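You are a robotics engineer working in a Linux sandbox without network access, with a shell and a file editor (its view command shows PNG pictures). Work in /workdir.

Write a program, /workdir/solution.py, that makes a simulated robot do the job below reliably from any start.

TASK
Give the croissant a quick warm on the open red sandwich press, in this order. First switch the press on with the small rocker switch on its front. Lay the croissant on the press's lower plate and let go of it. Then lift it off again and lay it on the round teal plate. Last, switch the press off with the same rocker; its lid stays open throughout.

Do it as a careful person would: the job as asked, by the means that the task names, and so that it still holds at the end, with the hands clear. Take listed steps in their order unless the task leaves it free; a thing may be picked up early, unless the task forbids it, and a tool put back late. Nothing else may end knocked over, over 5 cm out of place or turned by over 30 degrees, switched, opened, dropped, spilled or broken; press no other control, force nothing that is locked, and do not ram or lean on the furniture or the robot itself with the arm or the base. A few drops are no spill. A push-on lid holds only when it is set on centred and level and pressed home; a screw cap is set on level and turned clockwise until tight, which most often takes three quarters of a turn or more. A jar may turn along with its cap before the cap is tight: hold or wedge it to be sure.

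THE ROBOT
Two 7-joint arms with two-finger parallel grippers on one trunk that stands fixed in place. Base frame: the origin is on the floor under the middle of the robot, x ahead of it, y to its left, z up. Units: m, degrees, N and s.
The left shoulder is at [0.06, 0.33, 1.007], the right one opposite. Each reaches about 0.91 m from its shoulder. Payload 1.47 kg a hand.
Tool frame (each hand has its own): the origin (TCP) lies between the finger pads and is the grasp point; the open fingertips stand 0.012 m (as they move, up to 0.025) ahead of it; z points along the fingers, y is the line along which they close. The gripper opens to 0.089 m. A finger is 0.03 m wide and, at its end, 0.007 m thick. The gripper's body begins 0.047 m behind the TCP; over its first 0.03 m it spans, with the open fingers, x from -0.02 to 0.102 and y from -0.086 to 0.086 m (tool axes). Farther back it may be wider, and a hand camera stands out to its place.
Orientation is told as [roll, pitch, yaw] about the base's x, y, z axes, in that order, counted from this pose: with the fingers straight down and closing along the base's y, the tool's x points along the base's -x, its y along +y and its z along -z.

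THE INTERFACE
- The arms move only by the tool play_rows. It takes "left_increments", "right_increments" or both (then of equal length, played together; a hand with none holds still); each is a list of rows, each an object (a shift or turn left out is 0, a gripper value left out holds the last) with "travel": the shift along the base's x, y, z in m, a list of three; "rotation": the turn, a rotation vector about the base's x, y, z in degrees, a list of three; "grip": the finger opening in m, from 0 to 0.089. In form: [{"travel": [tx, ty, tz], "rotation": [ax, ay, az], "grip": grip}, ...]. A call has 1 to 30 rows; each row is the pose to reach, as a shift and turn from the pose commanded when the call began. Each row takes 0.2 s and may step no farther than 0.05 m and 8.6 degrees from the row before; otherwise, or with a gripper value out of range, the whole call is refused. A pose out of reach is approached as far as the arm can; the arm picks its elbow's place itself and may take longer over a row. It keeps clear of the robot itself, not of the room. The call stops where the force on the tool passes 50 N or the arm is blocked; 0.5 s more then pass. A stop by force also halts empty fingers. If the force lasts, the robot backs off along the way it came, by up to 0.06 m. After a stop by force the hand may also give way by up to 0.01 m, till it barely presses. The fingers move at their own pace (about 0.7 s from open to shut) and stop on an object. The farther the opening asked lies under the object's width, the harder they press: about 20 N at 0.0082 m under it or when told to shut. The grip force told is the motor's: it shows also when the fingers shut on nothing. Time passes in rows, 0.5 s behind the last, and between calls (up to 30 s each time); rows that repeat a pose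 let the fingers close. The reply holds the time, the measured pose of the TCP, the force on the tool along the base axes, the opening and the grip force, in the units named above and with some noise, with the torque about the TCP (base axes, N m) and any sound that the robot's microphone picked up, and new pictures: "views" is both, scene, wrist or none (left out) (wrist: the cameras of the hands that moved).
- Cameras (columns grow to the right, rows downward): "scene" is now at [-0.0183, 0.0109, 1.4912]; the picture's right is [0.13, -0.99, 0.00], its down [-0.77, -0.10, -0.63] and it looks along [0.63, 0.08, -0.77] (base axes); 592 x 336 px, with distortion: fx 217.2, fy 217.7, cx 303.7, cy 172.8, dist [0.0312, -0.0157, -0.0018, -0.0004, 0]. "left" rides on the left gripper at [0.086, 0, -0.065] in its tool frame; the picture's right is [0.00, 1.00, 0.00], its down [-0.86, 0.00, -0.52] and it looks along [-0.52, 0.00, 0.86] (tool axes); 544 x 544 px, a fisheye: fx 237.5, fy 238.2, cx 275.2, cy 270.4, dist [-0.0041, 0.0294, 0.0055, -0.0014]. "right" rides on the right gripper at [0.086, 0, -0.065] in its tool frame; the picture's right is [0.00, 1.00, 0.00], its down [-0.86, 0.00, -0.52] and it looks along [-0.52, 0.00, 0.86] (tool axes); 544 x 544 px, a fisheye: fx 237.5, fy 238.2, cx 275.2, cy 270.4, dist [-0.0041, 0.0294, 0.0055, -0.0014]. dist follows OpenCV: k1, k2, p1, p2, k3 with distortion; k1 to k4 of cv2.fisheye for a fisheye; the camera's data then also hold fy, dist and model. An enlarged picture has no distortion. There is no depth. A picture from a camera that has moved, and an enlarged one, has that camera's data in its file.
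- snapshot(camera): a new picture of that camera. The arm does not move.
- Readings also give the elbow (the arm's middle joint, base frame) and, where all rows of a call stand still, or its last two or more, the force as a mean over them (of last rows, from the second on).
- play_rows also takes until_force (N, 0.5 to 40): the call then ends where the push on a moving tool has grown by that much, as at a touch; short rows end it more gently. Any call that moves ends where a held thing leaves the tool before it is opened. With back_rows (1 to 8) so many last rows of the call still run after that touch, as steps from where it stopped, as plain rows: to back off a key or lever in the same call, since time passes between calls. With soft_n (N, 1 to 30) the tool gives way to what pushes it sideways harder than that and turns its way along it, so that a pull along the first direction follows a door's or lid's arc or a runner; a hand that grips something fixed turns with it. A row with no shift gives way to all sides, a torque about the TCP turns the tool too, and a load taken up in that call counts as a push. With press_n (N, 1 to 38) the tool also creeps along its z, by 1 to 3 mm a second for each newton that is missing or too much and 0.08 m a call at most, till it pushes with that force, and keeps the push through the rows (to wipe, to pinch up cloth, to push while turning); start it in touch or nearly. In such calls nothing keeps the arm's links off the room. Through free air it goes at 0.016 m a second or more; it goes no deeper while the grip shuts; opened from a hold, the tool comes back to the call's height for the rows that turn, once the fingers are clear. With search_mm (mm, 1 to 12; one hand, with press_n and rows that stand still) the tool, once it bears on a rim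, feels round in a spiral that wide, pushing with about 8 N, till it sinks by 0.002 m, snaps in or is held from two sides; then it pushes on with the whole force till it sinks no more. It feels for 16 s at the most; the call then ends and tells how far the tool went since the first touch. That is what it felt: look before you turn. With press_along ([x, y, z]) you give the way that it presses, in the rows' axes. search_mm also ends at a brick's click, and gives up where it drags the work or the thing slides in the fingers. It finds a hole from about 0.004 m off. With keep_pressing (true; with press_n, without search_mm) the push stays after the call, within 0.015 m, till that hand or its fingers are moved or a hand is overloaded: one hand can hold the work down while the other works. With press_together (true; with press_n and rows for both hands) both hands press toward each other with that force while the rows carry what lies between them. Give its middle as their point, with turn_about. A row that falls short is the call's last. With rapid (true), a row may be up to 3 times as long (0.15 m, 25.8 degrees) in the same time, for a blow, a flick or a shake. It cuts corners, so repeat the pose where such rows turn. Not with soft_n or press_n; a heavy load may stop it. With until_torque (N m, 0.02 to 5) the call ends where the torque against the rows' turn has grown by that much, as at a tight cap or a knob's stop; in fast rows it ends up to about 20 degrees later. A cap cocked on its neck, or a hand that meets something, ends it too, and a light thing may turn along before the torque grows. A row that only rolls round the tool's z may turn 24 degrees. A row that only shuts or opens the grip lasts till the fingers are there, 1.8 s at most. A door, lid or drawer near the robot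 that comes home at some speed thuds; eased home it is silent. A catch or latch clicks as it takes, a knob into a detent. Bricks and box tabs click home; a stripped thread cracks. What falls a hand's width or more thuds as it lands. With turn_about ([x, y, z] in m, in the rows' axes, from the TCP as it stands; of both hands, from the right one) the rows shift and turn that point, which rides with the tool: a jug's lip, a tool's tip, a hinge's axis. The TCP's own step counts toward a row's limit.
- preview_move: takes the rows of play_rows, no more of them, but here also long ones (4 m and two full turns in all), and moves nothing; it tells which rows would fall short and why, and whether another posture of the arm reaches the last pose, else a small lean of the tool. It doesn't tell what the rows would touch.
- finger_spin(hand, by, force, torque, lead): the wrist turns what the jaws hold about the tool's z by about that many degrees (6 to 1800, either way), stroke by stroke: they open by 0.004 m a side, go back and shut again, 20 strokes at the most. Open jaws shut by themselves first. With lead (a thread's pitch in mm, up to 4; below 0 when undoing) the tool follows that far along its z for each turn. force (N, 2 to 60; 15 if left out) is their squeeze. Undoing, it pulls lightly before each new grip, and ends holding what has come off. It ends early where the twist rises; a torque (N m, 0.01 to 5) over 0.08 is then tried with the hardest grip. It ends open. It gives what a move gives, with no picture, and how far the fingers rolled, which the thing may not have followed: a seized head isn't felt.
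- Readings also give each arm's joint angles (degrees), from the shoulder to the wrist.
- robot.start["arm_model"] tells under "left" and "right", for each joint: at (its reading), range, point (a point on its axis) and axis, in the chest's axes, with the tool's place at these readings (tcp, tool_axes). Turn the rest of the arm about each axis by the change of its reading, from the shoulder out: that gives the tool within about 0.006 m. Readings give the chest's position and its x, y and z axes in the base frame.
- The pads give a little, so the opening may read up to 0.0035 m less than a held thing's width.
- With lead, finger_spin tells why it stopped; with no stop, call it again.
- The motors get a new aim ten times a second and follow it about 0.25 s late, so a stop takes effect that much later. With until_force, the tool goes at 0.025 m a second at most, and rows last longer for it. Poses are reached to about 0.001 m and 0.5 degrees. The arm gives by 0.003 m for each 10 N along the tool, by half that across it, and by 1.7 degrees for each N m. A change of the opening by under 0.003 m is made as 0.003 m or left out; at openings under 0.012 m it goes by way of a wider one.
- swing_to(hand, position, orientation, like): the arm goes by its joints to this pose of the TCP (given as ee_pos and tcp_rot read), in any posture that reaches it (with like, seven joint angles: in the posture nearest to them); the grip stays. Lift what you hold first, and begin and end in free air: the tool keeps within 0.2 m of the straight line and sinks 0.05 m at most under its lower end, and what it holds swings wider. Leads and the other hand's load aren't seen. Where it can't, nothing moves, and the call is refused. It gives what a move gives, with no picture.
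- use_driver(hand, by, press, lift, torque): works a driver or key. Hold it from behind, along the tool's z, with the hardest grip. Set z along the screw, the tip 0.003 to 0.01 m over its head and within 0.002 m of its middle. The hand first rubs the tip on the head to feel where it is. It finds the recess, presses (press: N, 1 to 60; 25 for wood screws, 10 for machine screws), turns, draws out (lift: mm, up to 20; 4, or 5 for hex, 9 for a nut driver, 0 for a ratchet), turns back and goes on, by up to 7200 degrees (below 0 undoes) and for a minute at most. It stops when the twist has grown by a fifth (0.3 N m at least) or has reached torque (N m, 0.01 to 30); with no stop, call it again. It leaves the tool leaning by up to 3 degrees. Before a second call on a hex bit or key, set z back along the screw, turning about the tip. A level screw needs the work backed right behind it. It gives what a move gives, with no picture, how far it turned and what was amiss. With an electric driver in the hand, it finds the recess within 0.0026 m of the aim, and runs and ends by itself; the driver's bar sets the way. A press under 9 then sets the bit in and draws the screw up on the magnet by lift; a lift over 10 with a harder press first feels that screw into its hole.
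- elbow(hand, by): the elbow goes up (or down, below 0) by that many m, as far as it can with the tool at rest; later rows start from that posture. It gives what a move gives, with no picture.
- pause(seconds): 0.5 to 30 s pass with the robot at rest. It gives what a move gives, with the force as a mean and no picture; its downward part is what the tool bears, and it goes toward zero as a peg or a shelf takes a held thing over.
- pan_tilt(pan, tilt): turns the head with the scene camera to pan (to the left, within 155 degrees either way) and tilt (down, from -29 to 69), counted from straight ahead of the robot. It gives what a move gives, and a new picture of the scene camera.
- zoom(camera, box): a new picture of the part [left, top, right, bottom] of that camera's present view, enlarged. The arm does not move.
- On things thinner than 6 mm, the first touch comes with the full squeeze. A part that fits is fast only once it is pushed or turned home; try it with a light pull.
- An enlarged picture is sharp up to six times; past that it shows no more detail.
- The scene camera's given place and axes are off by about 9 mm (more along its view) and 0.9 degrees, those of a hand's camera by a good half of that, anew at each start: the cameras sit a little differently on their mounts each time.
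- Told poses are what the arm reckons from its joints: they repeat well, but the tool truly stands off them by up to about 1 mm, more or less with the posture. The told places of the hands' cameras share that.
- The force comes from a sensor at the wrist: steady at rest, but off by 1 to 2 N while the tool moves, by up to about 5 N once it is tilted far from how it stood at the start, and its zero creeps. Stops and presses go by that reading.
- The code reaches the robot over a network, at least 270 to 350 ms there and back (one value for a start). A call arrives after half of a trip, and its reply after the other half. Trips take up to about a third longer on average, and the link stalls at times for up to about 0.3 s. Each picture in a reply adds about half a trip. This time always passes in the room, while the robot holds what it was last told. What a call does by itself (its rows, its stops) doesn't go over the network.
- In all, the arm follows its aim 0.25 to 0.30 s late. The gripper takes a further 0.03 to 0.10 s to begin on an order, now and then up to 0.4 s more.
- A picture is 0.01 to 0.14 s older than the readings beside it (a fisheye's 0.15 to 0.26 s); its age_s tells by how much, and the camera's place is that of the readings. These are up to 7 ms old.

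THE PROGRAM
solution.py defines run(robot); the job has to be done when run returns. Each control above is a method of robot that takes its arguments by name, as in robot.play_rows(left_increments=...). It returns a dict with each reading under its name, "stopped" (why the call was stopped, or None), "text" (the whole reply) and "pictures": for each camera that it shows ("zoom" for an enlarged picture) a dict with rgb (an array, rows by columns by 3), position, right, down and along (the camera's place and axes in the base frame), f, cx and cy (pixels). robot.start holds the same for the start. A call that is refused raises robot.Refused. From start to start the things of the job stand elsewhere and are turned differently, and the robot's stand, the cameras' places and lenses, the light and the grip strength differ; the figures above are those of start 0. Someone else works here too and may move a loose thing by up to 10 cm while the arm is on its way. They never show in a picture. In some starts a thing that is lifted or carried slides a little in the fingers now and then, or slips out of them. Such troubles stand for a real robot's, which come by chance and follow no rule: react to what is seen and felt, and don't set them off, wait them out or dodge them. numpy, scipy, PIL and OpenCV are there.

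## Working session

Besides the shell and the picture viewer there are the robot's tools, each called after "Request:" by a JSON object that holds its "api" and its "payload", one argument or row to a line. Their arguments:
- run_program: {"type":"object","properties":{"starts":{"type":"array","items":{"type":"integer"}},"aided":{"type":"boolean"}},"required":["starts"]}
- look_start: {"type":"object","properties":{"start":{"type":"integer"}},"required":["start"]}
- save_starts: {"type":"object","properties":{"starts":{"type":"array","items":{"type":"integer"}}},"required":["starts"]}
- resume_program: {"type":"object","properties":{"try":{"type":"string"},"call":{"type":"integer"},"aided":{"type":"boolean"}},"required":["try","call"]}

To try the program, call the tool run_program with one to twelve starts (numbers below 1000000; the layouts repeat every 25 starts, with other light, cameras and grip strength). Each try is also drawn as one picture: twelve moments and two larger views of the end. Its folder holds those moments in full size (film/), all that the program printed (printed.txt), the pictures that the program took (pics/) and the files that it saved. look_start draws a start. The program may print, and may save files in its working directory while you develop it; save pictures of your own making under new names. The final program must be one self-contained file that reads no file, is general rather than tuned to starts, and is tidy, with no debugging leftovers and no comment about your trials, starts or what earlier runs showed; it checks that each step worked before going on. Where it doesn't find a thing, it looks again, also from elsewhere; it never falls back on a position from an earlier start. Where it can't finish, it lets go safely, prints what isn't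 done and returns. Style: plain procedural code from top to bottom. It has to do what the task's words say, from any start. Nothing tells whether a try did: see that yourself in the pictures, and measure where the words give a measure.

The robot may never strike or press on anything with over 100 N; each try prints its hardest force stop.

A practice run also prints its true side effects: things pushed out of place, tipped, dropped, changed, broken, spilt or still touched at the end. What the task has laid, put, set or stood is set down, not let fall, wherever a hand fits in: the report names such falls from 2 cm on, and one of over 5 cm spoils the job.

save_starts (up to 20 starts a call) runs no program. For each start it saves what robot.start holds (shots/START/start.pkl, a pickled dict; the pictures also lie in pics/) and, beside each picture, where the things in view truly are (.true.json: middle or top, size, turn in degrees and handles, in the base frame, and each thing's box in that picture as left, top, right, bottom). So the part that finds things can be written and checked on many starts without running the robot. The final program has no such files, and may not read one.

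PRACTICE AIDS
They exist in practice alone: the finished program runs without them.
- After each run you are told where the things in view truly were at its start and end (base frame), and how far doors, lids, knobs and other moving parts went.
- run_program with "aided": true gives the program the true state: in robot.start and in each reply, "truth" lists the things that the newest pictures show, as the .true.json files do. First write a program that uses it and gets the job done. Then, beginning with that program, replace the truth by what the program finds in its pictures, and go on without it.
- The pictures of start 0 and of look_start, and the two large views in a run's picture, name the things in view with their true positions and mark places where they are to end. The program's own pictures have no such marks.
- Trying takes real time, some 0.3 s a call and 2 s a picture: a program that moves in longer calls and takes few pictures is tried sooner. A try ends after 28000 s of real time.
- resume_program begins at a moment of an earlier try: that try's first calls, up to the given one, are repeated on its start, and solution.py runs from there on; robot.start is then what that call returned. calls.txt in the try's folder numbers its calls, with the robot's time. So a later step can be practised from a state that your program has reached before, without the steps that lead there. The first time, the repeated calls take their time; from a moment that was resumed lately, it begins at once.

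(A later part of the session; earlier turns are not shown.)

Request:
{"api": "run_program", "payload": {
  "starts": [710,711,712,714,715,716,717,718,719,720,721,722],
  "aided": false
}}

```text
start 710: the program ran to its end; ended at 196 s after 96 calls; force stops 0; side effects: none; picture: runs/042_start710/film.png
truly, at the start (base frame, m): sandwich press switch middle [0.699, -0.21, 0.928], turned to -7.0 degrees (shut -7.0, open 7.0); croissant middle [0.601, -0.524, 0.927], turned 1.0 degrees; second sandwich press plate top [0.819, -0.1, 0.958], turned -90.0 degrees; teal plate middle [0.805, 0.192, 0.908], turned 176.0 degrees
truly, at the end (base frame, m): sandwich press switch middle [0.699, -0.21, 0.928], turned to -7.0 degrees (shut -7.0, open 7.0); croissant middle [0.804, 0.189, 0.933], turned 20.0 degrees; second sandwich press plate top [0.819, -0.1, 0.958], turned -90.0 degrees; teal plate middle [0.805, 0.192, 0.908], turned 176.0 degrees; toaster cancel button middle [0.675, 0.43, 0.938], slid to -0.0 (shut 0.0, open 0.002); toaster browning dial middle [0.671, 0.37, 0.938], turned to 100.0 degrees (shut 0.0, open 250.0); toaster lever middle [0.781, 0.4, 1.026], slid to -0.0 (shut 0.0, open 0.076)
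truly, parts that move: sandwich press switch turns from -7 (shut) to 7 (open) degrees: -7 at the start, -7 to 7 on the way, -7 at the end; toaster cancel button slides from 0 (shut) to 2 (open) mm: -0 at the start, -0 to -0 on the way, -0 at the end; toaster browning dial turns from 0 (shut) to 250 (open) degrees: 100 at the start, 100 to 100 on the way, 100 at the end; toaster lever slides from 0 (shut) to 76 (open) mm: -0 at the start, -0 to -0 on the way, -0 at the end; sandwich press plate turns from 0 (shut) to 100 (open) degrees: 100 at the start, 100 to 100 on the way, 100 at the end; mini oven door turns from 0 (shut) to 88 (open) degrees: -0 at the start, -0 to -0 on the way, -0 at the end; utensil drawer slides from 0 (shut) to 420 (open) mm: 0 at the start, 0 to 0 on the way, 0 at the end; napkin drawer slides from 0 (shut) to 420 (open) mm: -0 at the start, -0 to -0 on the way, -0 at the end
The croissant was warmed and lies on the teal plate; the press is off.

start 711: the program ran to its end; ended at 197 s after 96 calls; force stops 0; side effects: none; picture: runs/042_start711/film.png
truly, at the start (base frame, m): sandwich press switch middle [0.699, -0.16, 0.928], turned to -7.0 degrees (shut -7.0, open 7.0); croissant middle [0.527, -0.264, 0.927], turned 67.0 degrees; second sandwich press plate top [0.819, -0.05, 0.958], turned -90.0 degrees; teal plate middle [0.75, 0.23, 0.908], turned 90.0 degrees
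truly, at the end (base frame, m): sandwich press switch middle [0.699, -0.16, 0.928], turned to -7.0 degrees (shut -7.0, open 7.0); croissant middle [0.753, 0.228, 0.933], turned -1.0 degrees; second sandwich press plate top [0.819, -0.05, 0.958], turned -90.0 degrees; teal plate middle [0.75, 0.23, 0.908], turned 90.0 degrees; toaster browning dial middle [0.671, 0.42, 0.938], turned to 100.0 degrees (shut 0.0, open 250.0); toaster cancel button middle [0.675, 0.48, 0.938], slid to -0.0 (shut 0.0, open 0.002); mini oven door middle [0.697, -0.661, 1.043], turned to -0.0 degrees (shut 0.0, open 88.0); toaster lever middle [0.781, 0.45, 1.026], slid to -0.0 (shut 0.0, open 0.076)
truly, parts that move: sandwich press switch turns from -7 (shut) to 7 (open) degrees: -7 at the start, -7 to 7 on the way, -7 at the end; toaster browning dial turns from 0 (shut) to 250 (open) degrees: 100 at the start, 100 to 100 on the way, 100 at the end; toaster cancel button slides from 0 (shut) to 2 (open) mm: -0 at the start, -0 to -0 on the way, -0 at the end; toaster lever slides from 0 (shut) to 76 (open) mm: -0 at the start, -0 to -0 on the way, -0 at the end; mini oven door turns from 0 (shut) to 88 (open) degrees: -0 at the start, -0 to -0 on the way, -0 at the end; sandwich press plate turns from 0 (shut) to 100 (open) degrees: 100 at the start, 100 to 100 on the way, 100 at the end; napkin drawer slides from 0 (shut) to 420 (open) mm: -0 at the start, -0 to -0 on the way, -0 at the end
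The croissant was warmed and lies on the teal plate; the press is off.

start 712: the program ran to its end; ended at 187 s after 90 calls; force stops 0; side effects: none; picture: runs/042_start712/film.png
truly, at the start (base frame, m): sandwich press switch middle [0.699, -0.16, 0.928], turned to -7.0 degrees (shut -7.0, open 7.0); croissant middle [0.55, -0.503, 0.927], turned -116.0 degrees; second sandwich press plate top [0.819, -0.05, 0.958], turned -90.0 degrees; teal plate middle [0.71, 0.23, 0.908], turned 97.0 degrees
truly, at the end (base frame, m): sandwich press switch middle [0.699, -0.16, 0.928], turned to -7.0 degrees (shut -7.0, open 7.0); croissant middle [0.712, 0.227, 0.933], turned -139.0 degrees; second sandwich press plate top [0.819, -0.05, 0.958], turned -90.0 degrees; teal plate middle [0.71, 0.23, 0.908], turned 97.0 degrees; toaster browning dial middle [0.671, 0.42, 0.938], turned to 100.0 degrees (shut 0.0, open 250.0); toaster cancel button middle [0.675, 0.48, 0.938], slid to -0.0 (shut 0.0, open 0.002); mini oven door middle [0.697, -0.661, 1.043], turned to -0.0 degrees (shut 0.0, open 88.0); toaster lever middle [0.781, 0.45, 1.026], slid to -0.0 (shut 0.0, open 0.076)
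truly, parts that move: sandwich press switch turns from -7 (shut) to 7 (open) degrees: -7 at the start, -7 to 7 on the way, -7 at the end; toaster browning dial turns from 0 (shut) to 250 (open) degrees: 100 at the start, 100 to 100 on the way, 100 at the end; toaster lever slides from 0 (shut) to 76 (open) mm: -0 at the start, -0 to -0 on the way, -0 at the end; mini oven door turns from 0 (shut) to 88 (open) degrees: -0 at the start, -0 to -0 on the way, -0 at the end; sandwich press plate turns from 0 (shut) to 100 (open) degrees: 100 at the start, 100 to 100 on the way, 100 at the end; toaster cancel button slides from 0 (shut) to 2 (open) mm: -0 at the start, -0 to -0 on the way, -0 at the end; utensil drawer slides from 0 (shut) to 420 (open) mm: 0 at the start, 0 to 0 on the way, 0 at the end; napkin drawer slides from 0 (shut) to 420 (open) mm: -0 at the start, -0 to -0 on the way, -0 at the end
The croissant was warmed and lies on the teal plate; the press is off.

start 714: the program ran to its end; ended at 192 s after 95 calls; force stops 0; side effects: none; picture: runs/042_start714/film.png
truly, at the start (base frame, m): sandwich press switch middle [0.699, -0.16, 0.928], turned to -7.0 degrees (shut -7.0, open 7.0); croissant middle [0.633, -0.393, 0.927], turned 155.0 degrees; second sandwich press plate top [0.819, -0.05, 0.958], turned -90.0 degrees; teal plate middle [0.767, 0.244, 0.908], turned 93.0 degrees
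truly, at the end (base frame, m): sandwich press switch middle [0.699, -0.16, 0.928], turned to -7.0 degrees (shut -7.0, open 7.0); croissant middle [0.768, 0.241, 0.933], turned -170.0 degrees; second sandwich press plate top [0.819, -0.05, 0.958], turned -90.0 degrees; teal plate middle [0.767, 0.244, 0.908], turned 93.0 degrees; toaster browning dial middle [0.671, 0.42, 0.938], turned to 100.0 degrees (shut 0.0, open 250.0); mini oven door middle [0.697, -0.661, 1.043], turned to -0.0 degrees (shut 0.0, open 88.0); toaster lever middle [0.781, 0.45, 1.026], slid to -0.0 (shut 0.0, open 0.076)
truly, parts that move: sandwich press switch turns from -7 (shut) to 7 (open) degrees: -7 at the start, -7 to 7 on the way, -7 at the end; toaster browning dial turns from 0 (shut) to 250 (open) degrees: 100 at the start, 100 to 100 on the way, 100 at the end; toaster cancel button slides from 0 (shut) to 2 (open) mm: -0 at the start, -0 to -0 on the way, -0 at the end; toaster lever slides from 0 (shut) to 76 (open) mm: -0 at the start, -0 to -0 on the way, -0 at the end; mini oven door turns from 0 (shut) to 88 (open) degrees: -0 at the start, -0 to -0 on the way, -0 at the end; sandwich press plate turns from 0 (shut) to 100 (open) degrees: 100 at the start, 100 to 100 on the way, 100 at the end; utensil drawer slides from 0 (shut) to 420 (open) mm: 0 at the start, 0 to 0 on the way, 0 at the end; napkin drawer slides from 0 (shut) to 420 (open) mm: -0 at the start, -0 to -0 on the way, -0 at the end
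The croissant was warmed and lies on the teal plate; the press is off.

start 715: the program ran to its end; ended at 297 s after 159 calls; force stops 0; side effects: none; picture: runs/042_start715/film.png
truly, at the start (base frame, m): sandwich press switch middle [0.699, -0.11, 0.928], turned to -7.0 degrees (shut -7.0, open 7.0); croissant middle [0.599, -0.334, 0.927], turned -178.0 degrees; second sandwich press plate top [0.819, 0.0, 0.958], turned -90.0 degrees; teal plate middle [0.707, 0.283, 0.908], turned -16.0 degrees
truly, at the end (base frame, m): sandwich press switch middle [0.699, -0.11, 0.928], turned to -7.0 degrees (shut -7.0, open 7.0); croissant middle [0.699, 0.3, 0.935], turned -160.0 degrees; second sandwich press plate top [0.819, 0.0, 0.958], turned -90.0 degrees; teal plate middle [0.701, 0.302, 0.908], turned -28.0 degrees; toaster browning dial middle [0.671, 0.47, 0.938], turned to 100.0 degrees (shut 0.0, open 250.0); mini oven door middle [0.697, -0.611, 1.043], turned to -0.0 degrees (shut 0.0, open 88.0); toaster cancel button middle [0.675, 0.53, 0.938], slid to -0.0 (shut 0.0, open 0.002)
truly, parts that move: sandwich press switch turns from -7 (shut) to 7 (open) degrees: -7 at the start, -7 to 7 on the way, -7 at the end; toaster browning dial turns from 0 (shut) to 250 (open) degrees: 100 at the start, 100 to 100 on the way, 100 at the end; toaster cancel button slides from 0 (shut) to 2 (open) mm: -0 at the start, -0 to -0 on the way, -0 at the end; mini oven door turns from 0 (shut) to 88 (open) degrees: -0 at the start, -0 to -0 on the way, -0 at the end; toaster lever slides from 0 (shut) to 76 (open) mm: -0 at the start, -0 to -0 on the way, -0 at the end; sandwich press plate turns from 0 (shut) to 100 (open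) degrees: 100 at the start, 100 to 100 on the way, 100 at the end; utensil drawer slides from 0 (shut) to 420 (open) mm: 0 at the start, 0 to 0 on the way, 0 at the end; napkin drawer slides from 0 (shut) to 420 (open) mm: -0 at the start, -0 to -0 on the way, -0 at the end
The croissant was warmed and lies on the teal plate; the press is off.

start 716: the program ran to its end; ended at 200 s after 96 calls; force stops 0; side effects: none; picture: runs/042_start716/film.png
truly, at the start (base frame, m): sandwich press switch middle [0.699, -0.16, 0.928], turned to -7.0 degrees (shut -7.0, open 7.0); croissant middle [0.606, -0.265, 0.927], turned -68.0 degrees; second sandwich press plate top [0.819, -0.05, 0.958], turned -90.0 degrees; teal plate middle [0.677, 0.247, 0.908], turned -93.0 degrees
truly, at the end (base frame, m): sandwich press switch middle [0.699, -0.16, 0.928], turned to -7.0 degrees (shut -7.0, open 7.0); croissant middle [0.676, 0.241, 0.933], turned -11.0 degrees; second sandwich press plate top [0.819, -0.05, 0.958], turned -90.0 degrees; teal plate middle [0.677, 0.247, 0.908], turned -93.0 degrees; toaster browning dial middle [0.671, 0.42, 0.938], turned to 100.0 degrees (shut 0.0, open 250.0); toaster cancel button middle [0.675, 0.48, 0.938], slid to -0.0 (shut 0.0, open 0.002); mini oven door middle [0.697, -0.661, 1.043], turned to -0.0 degrees (shut 0.0, open 88.0); toaster lever middle [0.781, 0.45, 1.026], slid to -0.0 (shut 0.0, open 0.076)
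truly, parts that move: sandwich press switch turns from -7 (shut) to 7 (open) degrees: -7 at the start, -7 to 7 on the way, -7 at the end; toaster browning dial turns from 0 (shut) to 250 (open) degrees: 100 at the start, 100 to 100 on the way, 100 at the end; toaster lever slides from 0 (shut) to 76 (open) mm: -0 at the start, -0 to -0 on the way, -0 at the end; mini oven door turns from 0 (shut) to 88 (open) degrees: -0 at the start, -0 to -0 on the way, -0 at the end; toaster cancel button slides from 0 (shut) to 2 (open) mm: -0 at the start, -0 to -0 on the way, -0 at the end; sandwich press plate turns from 0 (shut) to 100 (open) degrees: 100 at the start, 100 to 100 on the way, 100 at the end; napkin drawer slides from 0 (shut) to 420 (open) mm: -0 at the start, -0 to -0 on the way, -0 at the end
The croissant was warmed and lies on the teal plate; the press is off.

start 717: the program ran to its end; ended at 201 s after 96 calls; force stops 0; side effects: none; picture: runs/042_start717/film.png
truly, at the start (base frame, m): sandwich press switch middle [0.749, -0.21, 0.928], turned to -7.0 degrees (shut -7.0, open 7.0); croissant middle [0.64, -0.24, 0.927], turned -106.0 degrees; second sandwich press plate top [0.869, -0.1, 0.958], turned -90.0 degrees; teal plate middle [0.878, 0.184, 0.908], turned 86.0 degrees
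truly, at the end (base frame, m): sandwich press switch middle [0.749, -0.21, 0.928], turned to -7.0 degrees (shut -7.0, open 7.0); croissant middle [0.875, 0.18, 0.933], turned -169.0 degrees; second sandwich press plate top [0.869, -0.1, 0.958], turned -90.0 degrees; teal plate middle [0.878, 0.184, 0.908], turned 86.0 degrees; toaster browning dial middle [0.721, 0.37, 0.938], turned to 100.0 degrees (shut 0.0, open 250.0); toaster cancel button middle [0.725, 0.43, 0.938], slid to -0.0 (shut 0.0, open 0.002)
truly, parts that move: sandwich press switch turns from -7 (shut) to 7 (open) degrees: -7 at the start, -7 to 7 on the way, -7 at the end; toaster browning dial turns from 0 (shut) to 250 (open) degrees: 100 at the start, 100 to 100 on the way, 100 at the end; toaster cancel button slides from 0 (shut) to 2 (open) mm: -0 at the start, -0 to -0 on the way, -0 at the end; toaster lever slides from 0 (shut) to 76 (open) mm: -0 at the start, -0 to -0 on the way, -0 at the end; sandwich press plate turns from 0 (shut) to 100 (open) degrees: 100 at the start, 100 to 100 on the way, 100 at the end; napkin drawer slides from 0 (shut) to 420 (open) mm: -0 at the start, -0 to -0 on the way, -0 at the end
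The croissant was warmed and lies on the teal plate; the press is off.

start 718: the program ran to its end; ended at 212 s after 99 calls; force stops 0; side effects: none; picture: runs/042_start718/film.png
truly, at the start (base frame, m): sandwich press switch middle [0.699, -0.11, 0.928], turned to -7.0 degrees (shut -7.0, open 7.0); croissant middle [0.569, -0.276, 0.927], turned -25.0 degrees; second sandwich press plate top [0.819, 0.0, 0.958], turned -90.0 degrees; teal plate middle [0.786, 0.278, 0.908], turned -169.0 degrees
truly, at the end (base frame, m): sandwich press switch middle [0.699, -0.11, 0.928], turned to -7.0 degrees (shut -7.0, open 7.0); croissant middle [0.783, 0.273, 0.933], turned 9.0 degrees; second sandwich press plate top [0.819, 0.0, 0.958], turned -90.0 degrees; teal plate middle [0.786, 0.278, 0.908], turned -169.0 degrees; toaster browning dial middle [0.671, 0.47, 0.938], turned to 100.0 degrees (shut 0.0, open 250.0); mini oven door middle [0.697, -0.611, 1.043], turned to -0.0 degrees (shut 0.0, open 88.0)
truly, parts that move: sandwich press switch turns from -7 (shut) to 7 (open) degrees: -7 at the start, -7 to 7 on the way, -7 at the end; toaster browning dial turns from 0 (shut) to 250 (open) degrees: 100 at the start, 100 to 100 on the way, 100 at the end; toaster cancel button slides from 0 (shut) to 2 (open) mm: -0 at the start, -0 to -0 on the way, -0 at the end; mini oven door turns from 0 (shut) to 88 (open) degrees: -0 at the start, -0 to -0 on the way, -0 at the end; sandwich press plate turns from 0 (shut) to 100 (open) degrees: 100 at the start, 100 to 100 on the way, 100 at the end; toaster lever slides from 0 (shut) to 76 (open) mm: -0 at the start, -0 to -0 on the way, -0 at the end; napkin drawer slides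 from 0 (shut) to 420 (open) mm: -0 at the start, -0 to -0 on the way, -0 at the end
The croissant was warmed and lies on the teal plate; the press is off.

start 719: the program ran to its end; ended at 291 s after 155 calls; force stops 0; side effects: none; picture: runs/042_start719/film.png
truly, at the start (base frame, m): sandwich press switch middle [0.749, -0.16, 0.928], turned to -7.0 degrees (shut -7.0, open 7.0); croissant middle [0.931, -0.337, 0.927], turned 160.0 degrees; second sandwich press plate top [0.869, -0.05, 0.958], turned -90.0 degrees; teal plate middle [0.766, 0.242, 0.908], turned 82.0 degrees
truly, at the end (base frame, m): sandwich press switch middle [0.749, -0.16, 0.928], turned to -7.0 degrees (shut -7.0, open 7.0); croissant middle [0.761, 0.239, 0.933], turned -179.0 degrees; second sandwich press plate top [0.869, -0.05, 0.958], turned -90.0 degrees; teal plate middle [0.766, 0.242, 0.908], turned 82.0 degrees; toaster browning dial middle [0.721, 0.42, 0.938], turned to 100.0 degrees (shut 0.0, open 250.0)
truly, parts that move: sandwich press switch turns from -7 (shut) to 7 (open) degrees: -7 at the start, -7 to 7 on the way, -7 at the end; toaster browning dial turns from 0 (shut) to 250 (open) degrees: 100 at the start, 100 to 100 on the way, 100 at the end; toaster cancel button slides from 0 (shut) to 2 (open) mm: -0 at the start, -0 to -0 on the way, -0 at the end; toaster lever slides from 0 (shut) to 76 (open) mm: -0 at the start, -0 to -0 on the way, -0 at the end; sandwich press plate turns from 0 (shut) to 100 (open) degrees: 100 at the start, 100 to 100 on the way, 100 at the end; mini oven door turns from 0 (shut) to 88 (open) degrees: -0 at the start, -0 to -0 on the way, -0 at the end; napkin drawer slides from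 0 (shut) to 420 (open) mm: -0 at the start, -0 to -0 on the way, -0 at the end
The croissant was warmed and lies on the teal plate; the press is off.

start 720: the program ran to its end; ended at 195 s after 96 calls; force stops 0; side effects: none; picture: runs/042_start720/film.png
truly, at the start (base frame, m): sandwich press switch middle [0.699, -0.11, 0.928], turned to -7.0 degrees (shut -7.0, open 7.0); croissant middle [0.614, -0.371, 0.927], turned -58.0 degrees; second sandwich press plate top [0.819, 0.0, 0.958], turned -90.0 degrees; teal plate middle [0.734, 0.289, 0.908], turned 173.0 degrees
truly, at the end (base frame, m): sandwich press switch middle [0.699, -0.11, 0.928], turned to -7.0 degrees (shut -7.0, open 7.0); croissant middle [0.74, 0.284, 0.933], turned 10.0 degrees; second sandwich press plate top [0.819, 0.0, 0.958], turned -90.0 degrees; teal plate middle [0.734, 0.289, 0.908], turned 173.0 degrees; toaster browning dial middle [0.671, 0.47, 0.938], turned to 100.0 degrees (shut 0.0, open 250.0); mini oven door middle [0.697, -0.611, 1.043], turned to -0.0 degrees (shut 0.0, open 88.0); toaster cancel button middle [0.675, 0.53, 0.938], slid to -0.0 (shut 0.0, open 0.002)
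truly, parts that move: sandwich press switch turns from -7 (shut) to 7 (open) degrees: -7 at the start, -7 to 7 on the way, -7 at the end; toaster browning dial turns from 0 (shut) to 250 (open) degrees: 100 at the start, 100 to 100 on the way, 100 at the end; mini oven door turns from 0 (shut) to 88 (open) degrees: -0 at the start, -0 to -0 on the way, -0 at the end; toaster cancel button slides from 0 (shut) to 2 (open) mm: -0 at the start, -0 to -0 on the way, -0 at the end; toaster lever slides from 0 (shut) to 76 (open) mm: -0 at the start, -0 to -0 on the way, -0 at the end; sandwich press plate turns from 0 (shut) to 100 (open) degrees: 100 at the start, 100 to 100 on the way, 100 at the end; utensil drawer slides from 0 (shut) to 420 (open) mm: 0 at the start, 0 to 0 on the way, 0 at the end; napkin drawer slides from 0 (shut) to 420 (open) mm: -0 at the start, -0 to -0 on the way, -0 at the end
The croissant was warmed and lies on the teal plate; the press is off.

start 721: the program ran to its end; ended at 178 s after 93 calls; force stops 0; side effects: none; picture: runs/042_start721/film.png
truly, at the start (base frame, m): sandwich press switch middle [0.749, -0.16, 0.928], turned to -7.0 degrees (shut -7.0, open 7.0); croissant middle [0.855, -0.304, 0.927], turned 39.0 degrees; second sandwich press plate top [0.869, -0.05, 0.958], turned -90.0 degrees; teal plate middle [0.678, 0.23, 0.908], turned 15.0 degrees
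truly, at the end (base frame, m): sandwich press switch middle [0.749, -0.16, 0.928], turned to -7.0 degrees (shut -7.0, open 7.0); croissant middle [0.675, 0.226, 0.933], turned 39.0 degrees; second sandwich press plate top [0.869, -0.05, 0.958], turned -90.0 degrees; teal plate middle [0.678, 0.23, 0.908], turned 15.0 degrees; toaster browning dial middle [0.721, 0.42, 0.938], turned to 100.0 degrees (shut 0.0, open 250.0); toaster cancel button middle [0.725, 0.48, 0.938], slid to -0.0 (shut 0.0, open 0.002)
truly, parts that move: sandwich press switch turns from -7 (shut) to 7 (open) degrees: -7 at the start, -7 to 7 on the way, -7 at the end; toaster browning dial turns from 0 (shut) to 250 (open) degrees: 100 at the start, 100 to 100 on the way, 100 at the end; toaster cancel button slides from 0 (shut) to 2 (open) mm: -0 at the start, -0 to -0 on the way, -0 at the end; toaster lever slides from 0 (shut) to 76 (open) mm: -0 at the start, -0 to -0 on the way, -0 at the end; sandwich press plate turns from 0 (shut) to 100 (open) degrees: 100 at the start, 100 to 100 on the way, 100 at the end; mini oven door turns from 0 (shut) to 88 (open) degrees: -0 at the start, -0 to -0 on the way, -0 at the end; napkin drawer slides from 0 (shut) to 420 (open) mm: -0 at the start, -0 to -0 on the way, -0 at the end
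The croissant was warmed and lies on the teal plate; the press is off.

start 722: the program ran to its end; ended at 206 s after 98 calls; force stops 0; side effects: none; picture: runs/042_start722/film.png
truly, at the start (base frame, m): sandwich press switch middle [0.699, -0.11, 0.928], turned to -7.0 degrees (shut -7.0, open 7.0); croissant middle [0.607, -0.124, 0.927], turned 109.0 degrees; second sandwich press plate top [0.819, 0.0, 0.958], turned -90.0 degrees; teal plate middle [0.789, 0.294, 0.908], turned -7.0 degrees
truly, at the end (base frame, m): sandwich press switch middle [0.699, -0.11, 0.928], turned to -7.0 degrees (shut -7.0, open 7.0); croissant middle [0.791, 0.293, 0.933], turned -159.0 degrees; second sandwich press plate top [0.819, 0.0, 0.958], turned -90.0 degrees; teal plate middle [0.789, 0.294, 0.908], turned -7.0 degrees; toaster browning dial middle [0.672, 0.47, 0.938], turned to 100.0 degrees (shut 0.0, open 250.0); mini oven door middle [0.697, -0.611, 1.043], turned to -0.0 degrees (shut 0.0, open 88.0)
truly, parts that move: sandwich press switch turns from -7 (shut) to 7 (open) degrees: -7 at the start, -7 to 7 on the way, -7 at the end; toaster browning dial turns from 0 (shut) to 250 (open) degrees: 100 at the start, 100 to 100 on the way, 100 at the end; toaster cancel button slides from 0 (shut) to 2 (open) mm: -0 at the start, -0 to -0 on the way, -0 at the end; mini oven door turns from 0 (shut) to 88 (open) degrees: -0 at the start, -0 to -0 on the way, -0 at the end; toaster lever slides from 0 (shut) to 76 (open) mm: -0 at the start, -0 to -0 on the way, -0 at the end; sandwich press plate turns from 0 (shut) to 100 (open) degrees: 100 at the start, 100 to 100 on the way, 100 at the end; napkin drawer slides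 from 0 (shut) to 420 (open) mm: -0 at the start, -0 to -0 on the way, -0 at the end
The croissant was warmed and lies on the teal plate; the press is off.
```

```bash
cd /workdir && grep -n -i -E "truth|open\(|pickle|log" solution.py | cut -c1-130; cd runs; python3 - <<'E'
from PIL import Image, ImageDraw
import glob,os
for s in (715,719):
    fs=[f for f in sorted(glob.glob(f'042_start{s}/pics/*.png'))][7:]
    print(s,len(fs))
    n=len(fs); c=9; w=170
    W=Image.new('RGB',(c*w,((n+c-1)//c)*w))
    for i,f in enumerate(fs):
        im=Image.open(f).convert('RGB').resize((w,w)); ImageDraw.Draw(im).text((2,2),os.path.basename(f)[:5],fill='yellow')
        W.paste(im,(i%c*w,i//c*w))
    W.save(f'/tmp/m{s}.png')
E
```

```text
145:    mask = cv2.morphologyEx(mask, cv2.MORPH_OPEN, np.ones((3, 3), np.uint8))
146:    mask = cv2.morphologyEx(mask, cv2.MORPH_CLOSE, np.ones((5, 5), np.uint8))
307:        hidden = -np.sqrt(np.log1p(gaps ** 2))
369:    dark = cv2.morphologyEx(dark, cv2.MORPH_OPEN, np.ones((7, 7), np.uint8)).ravel() > 0
715 45
719 42
```

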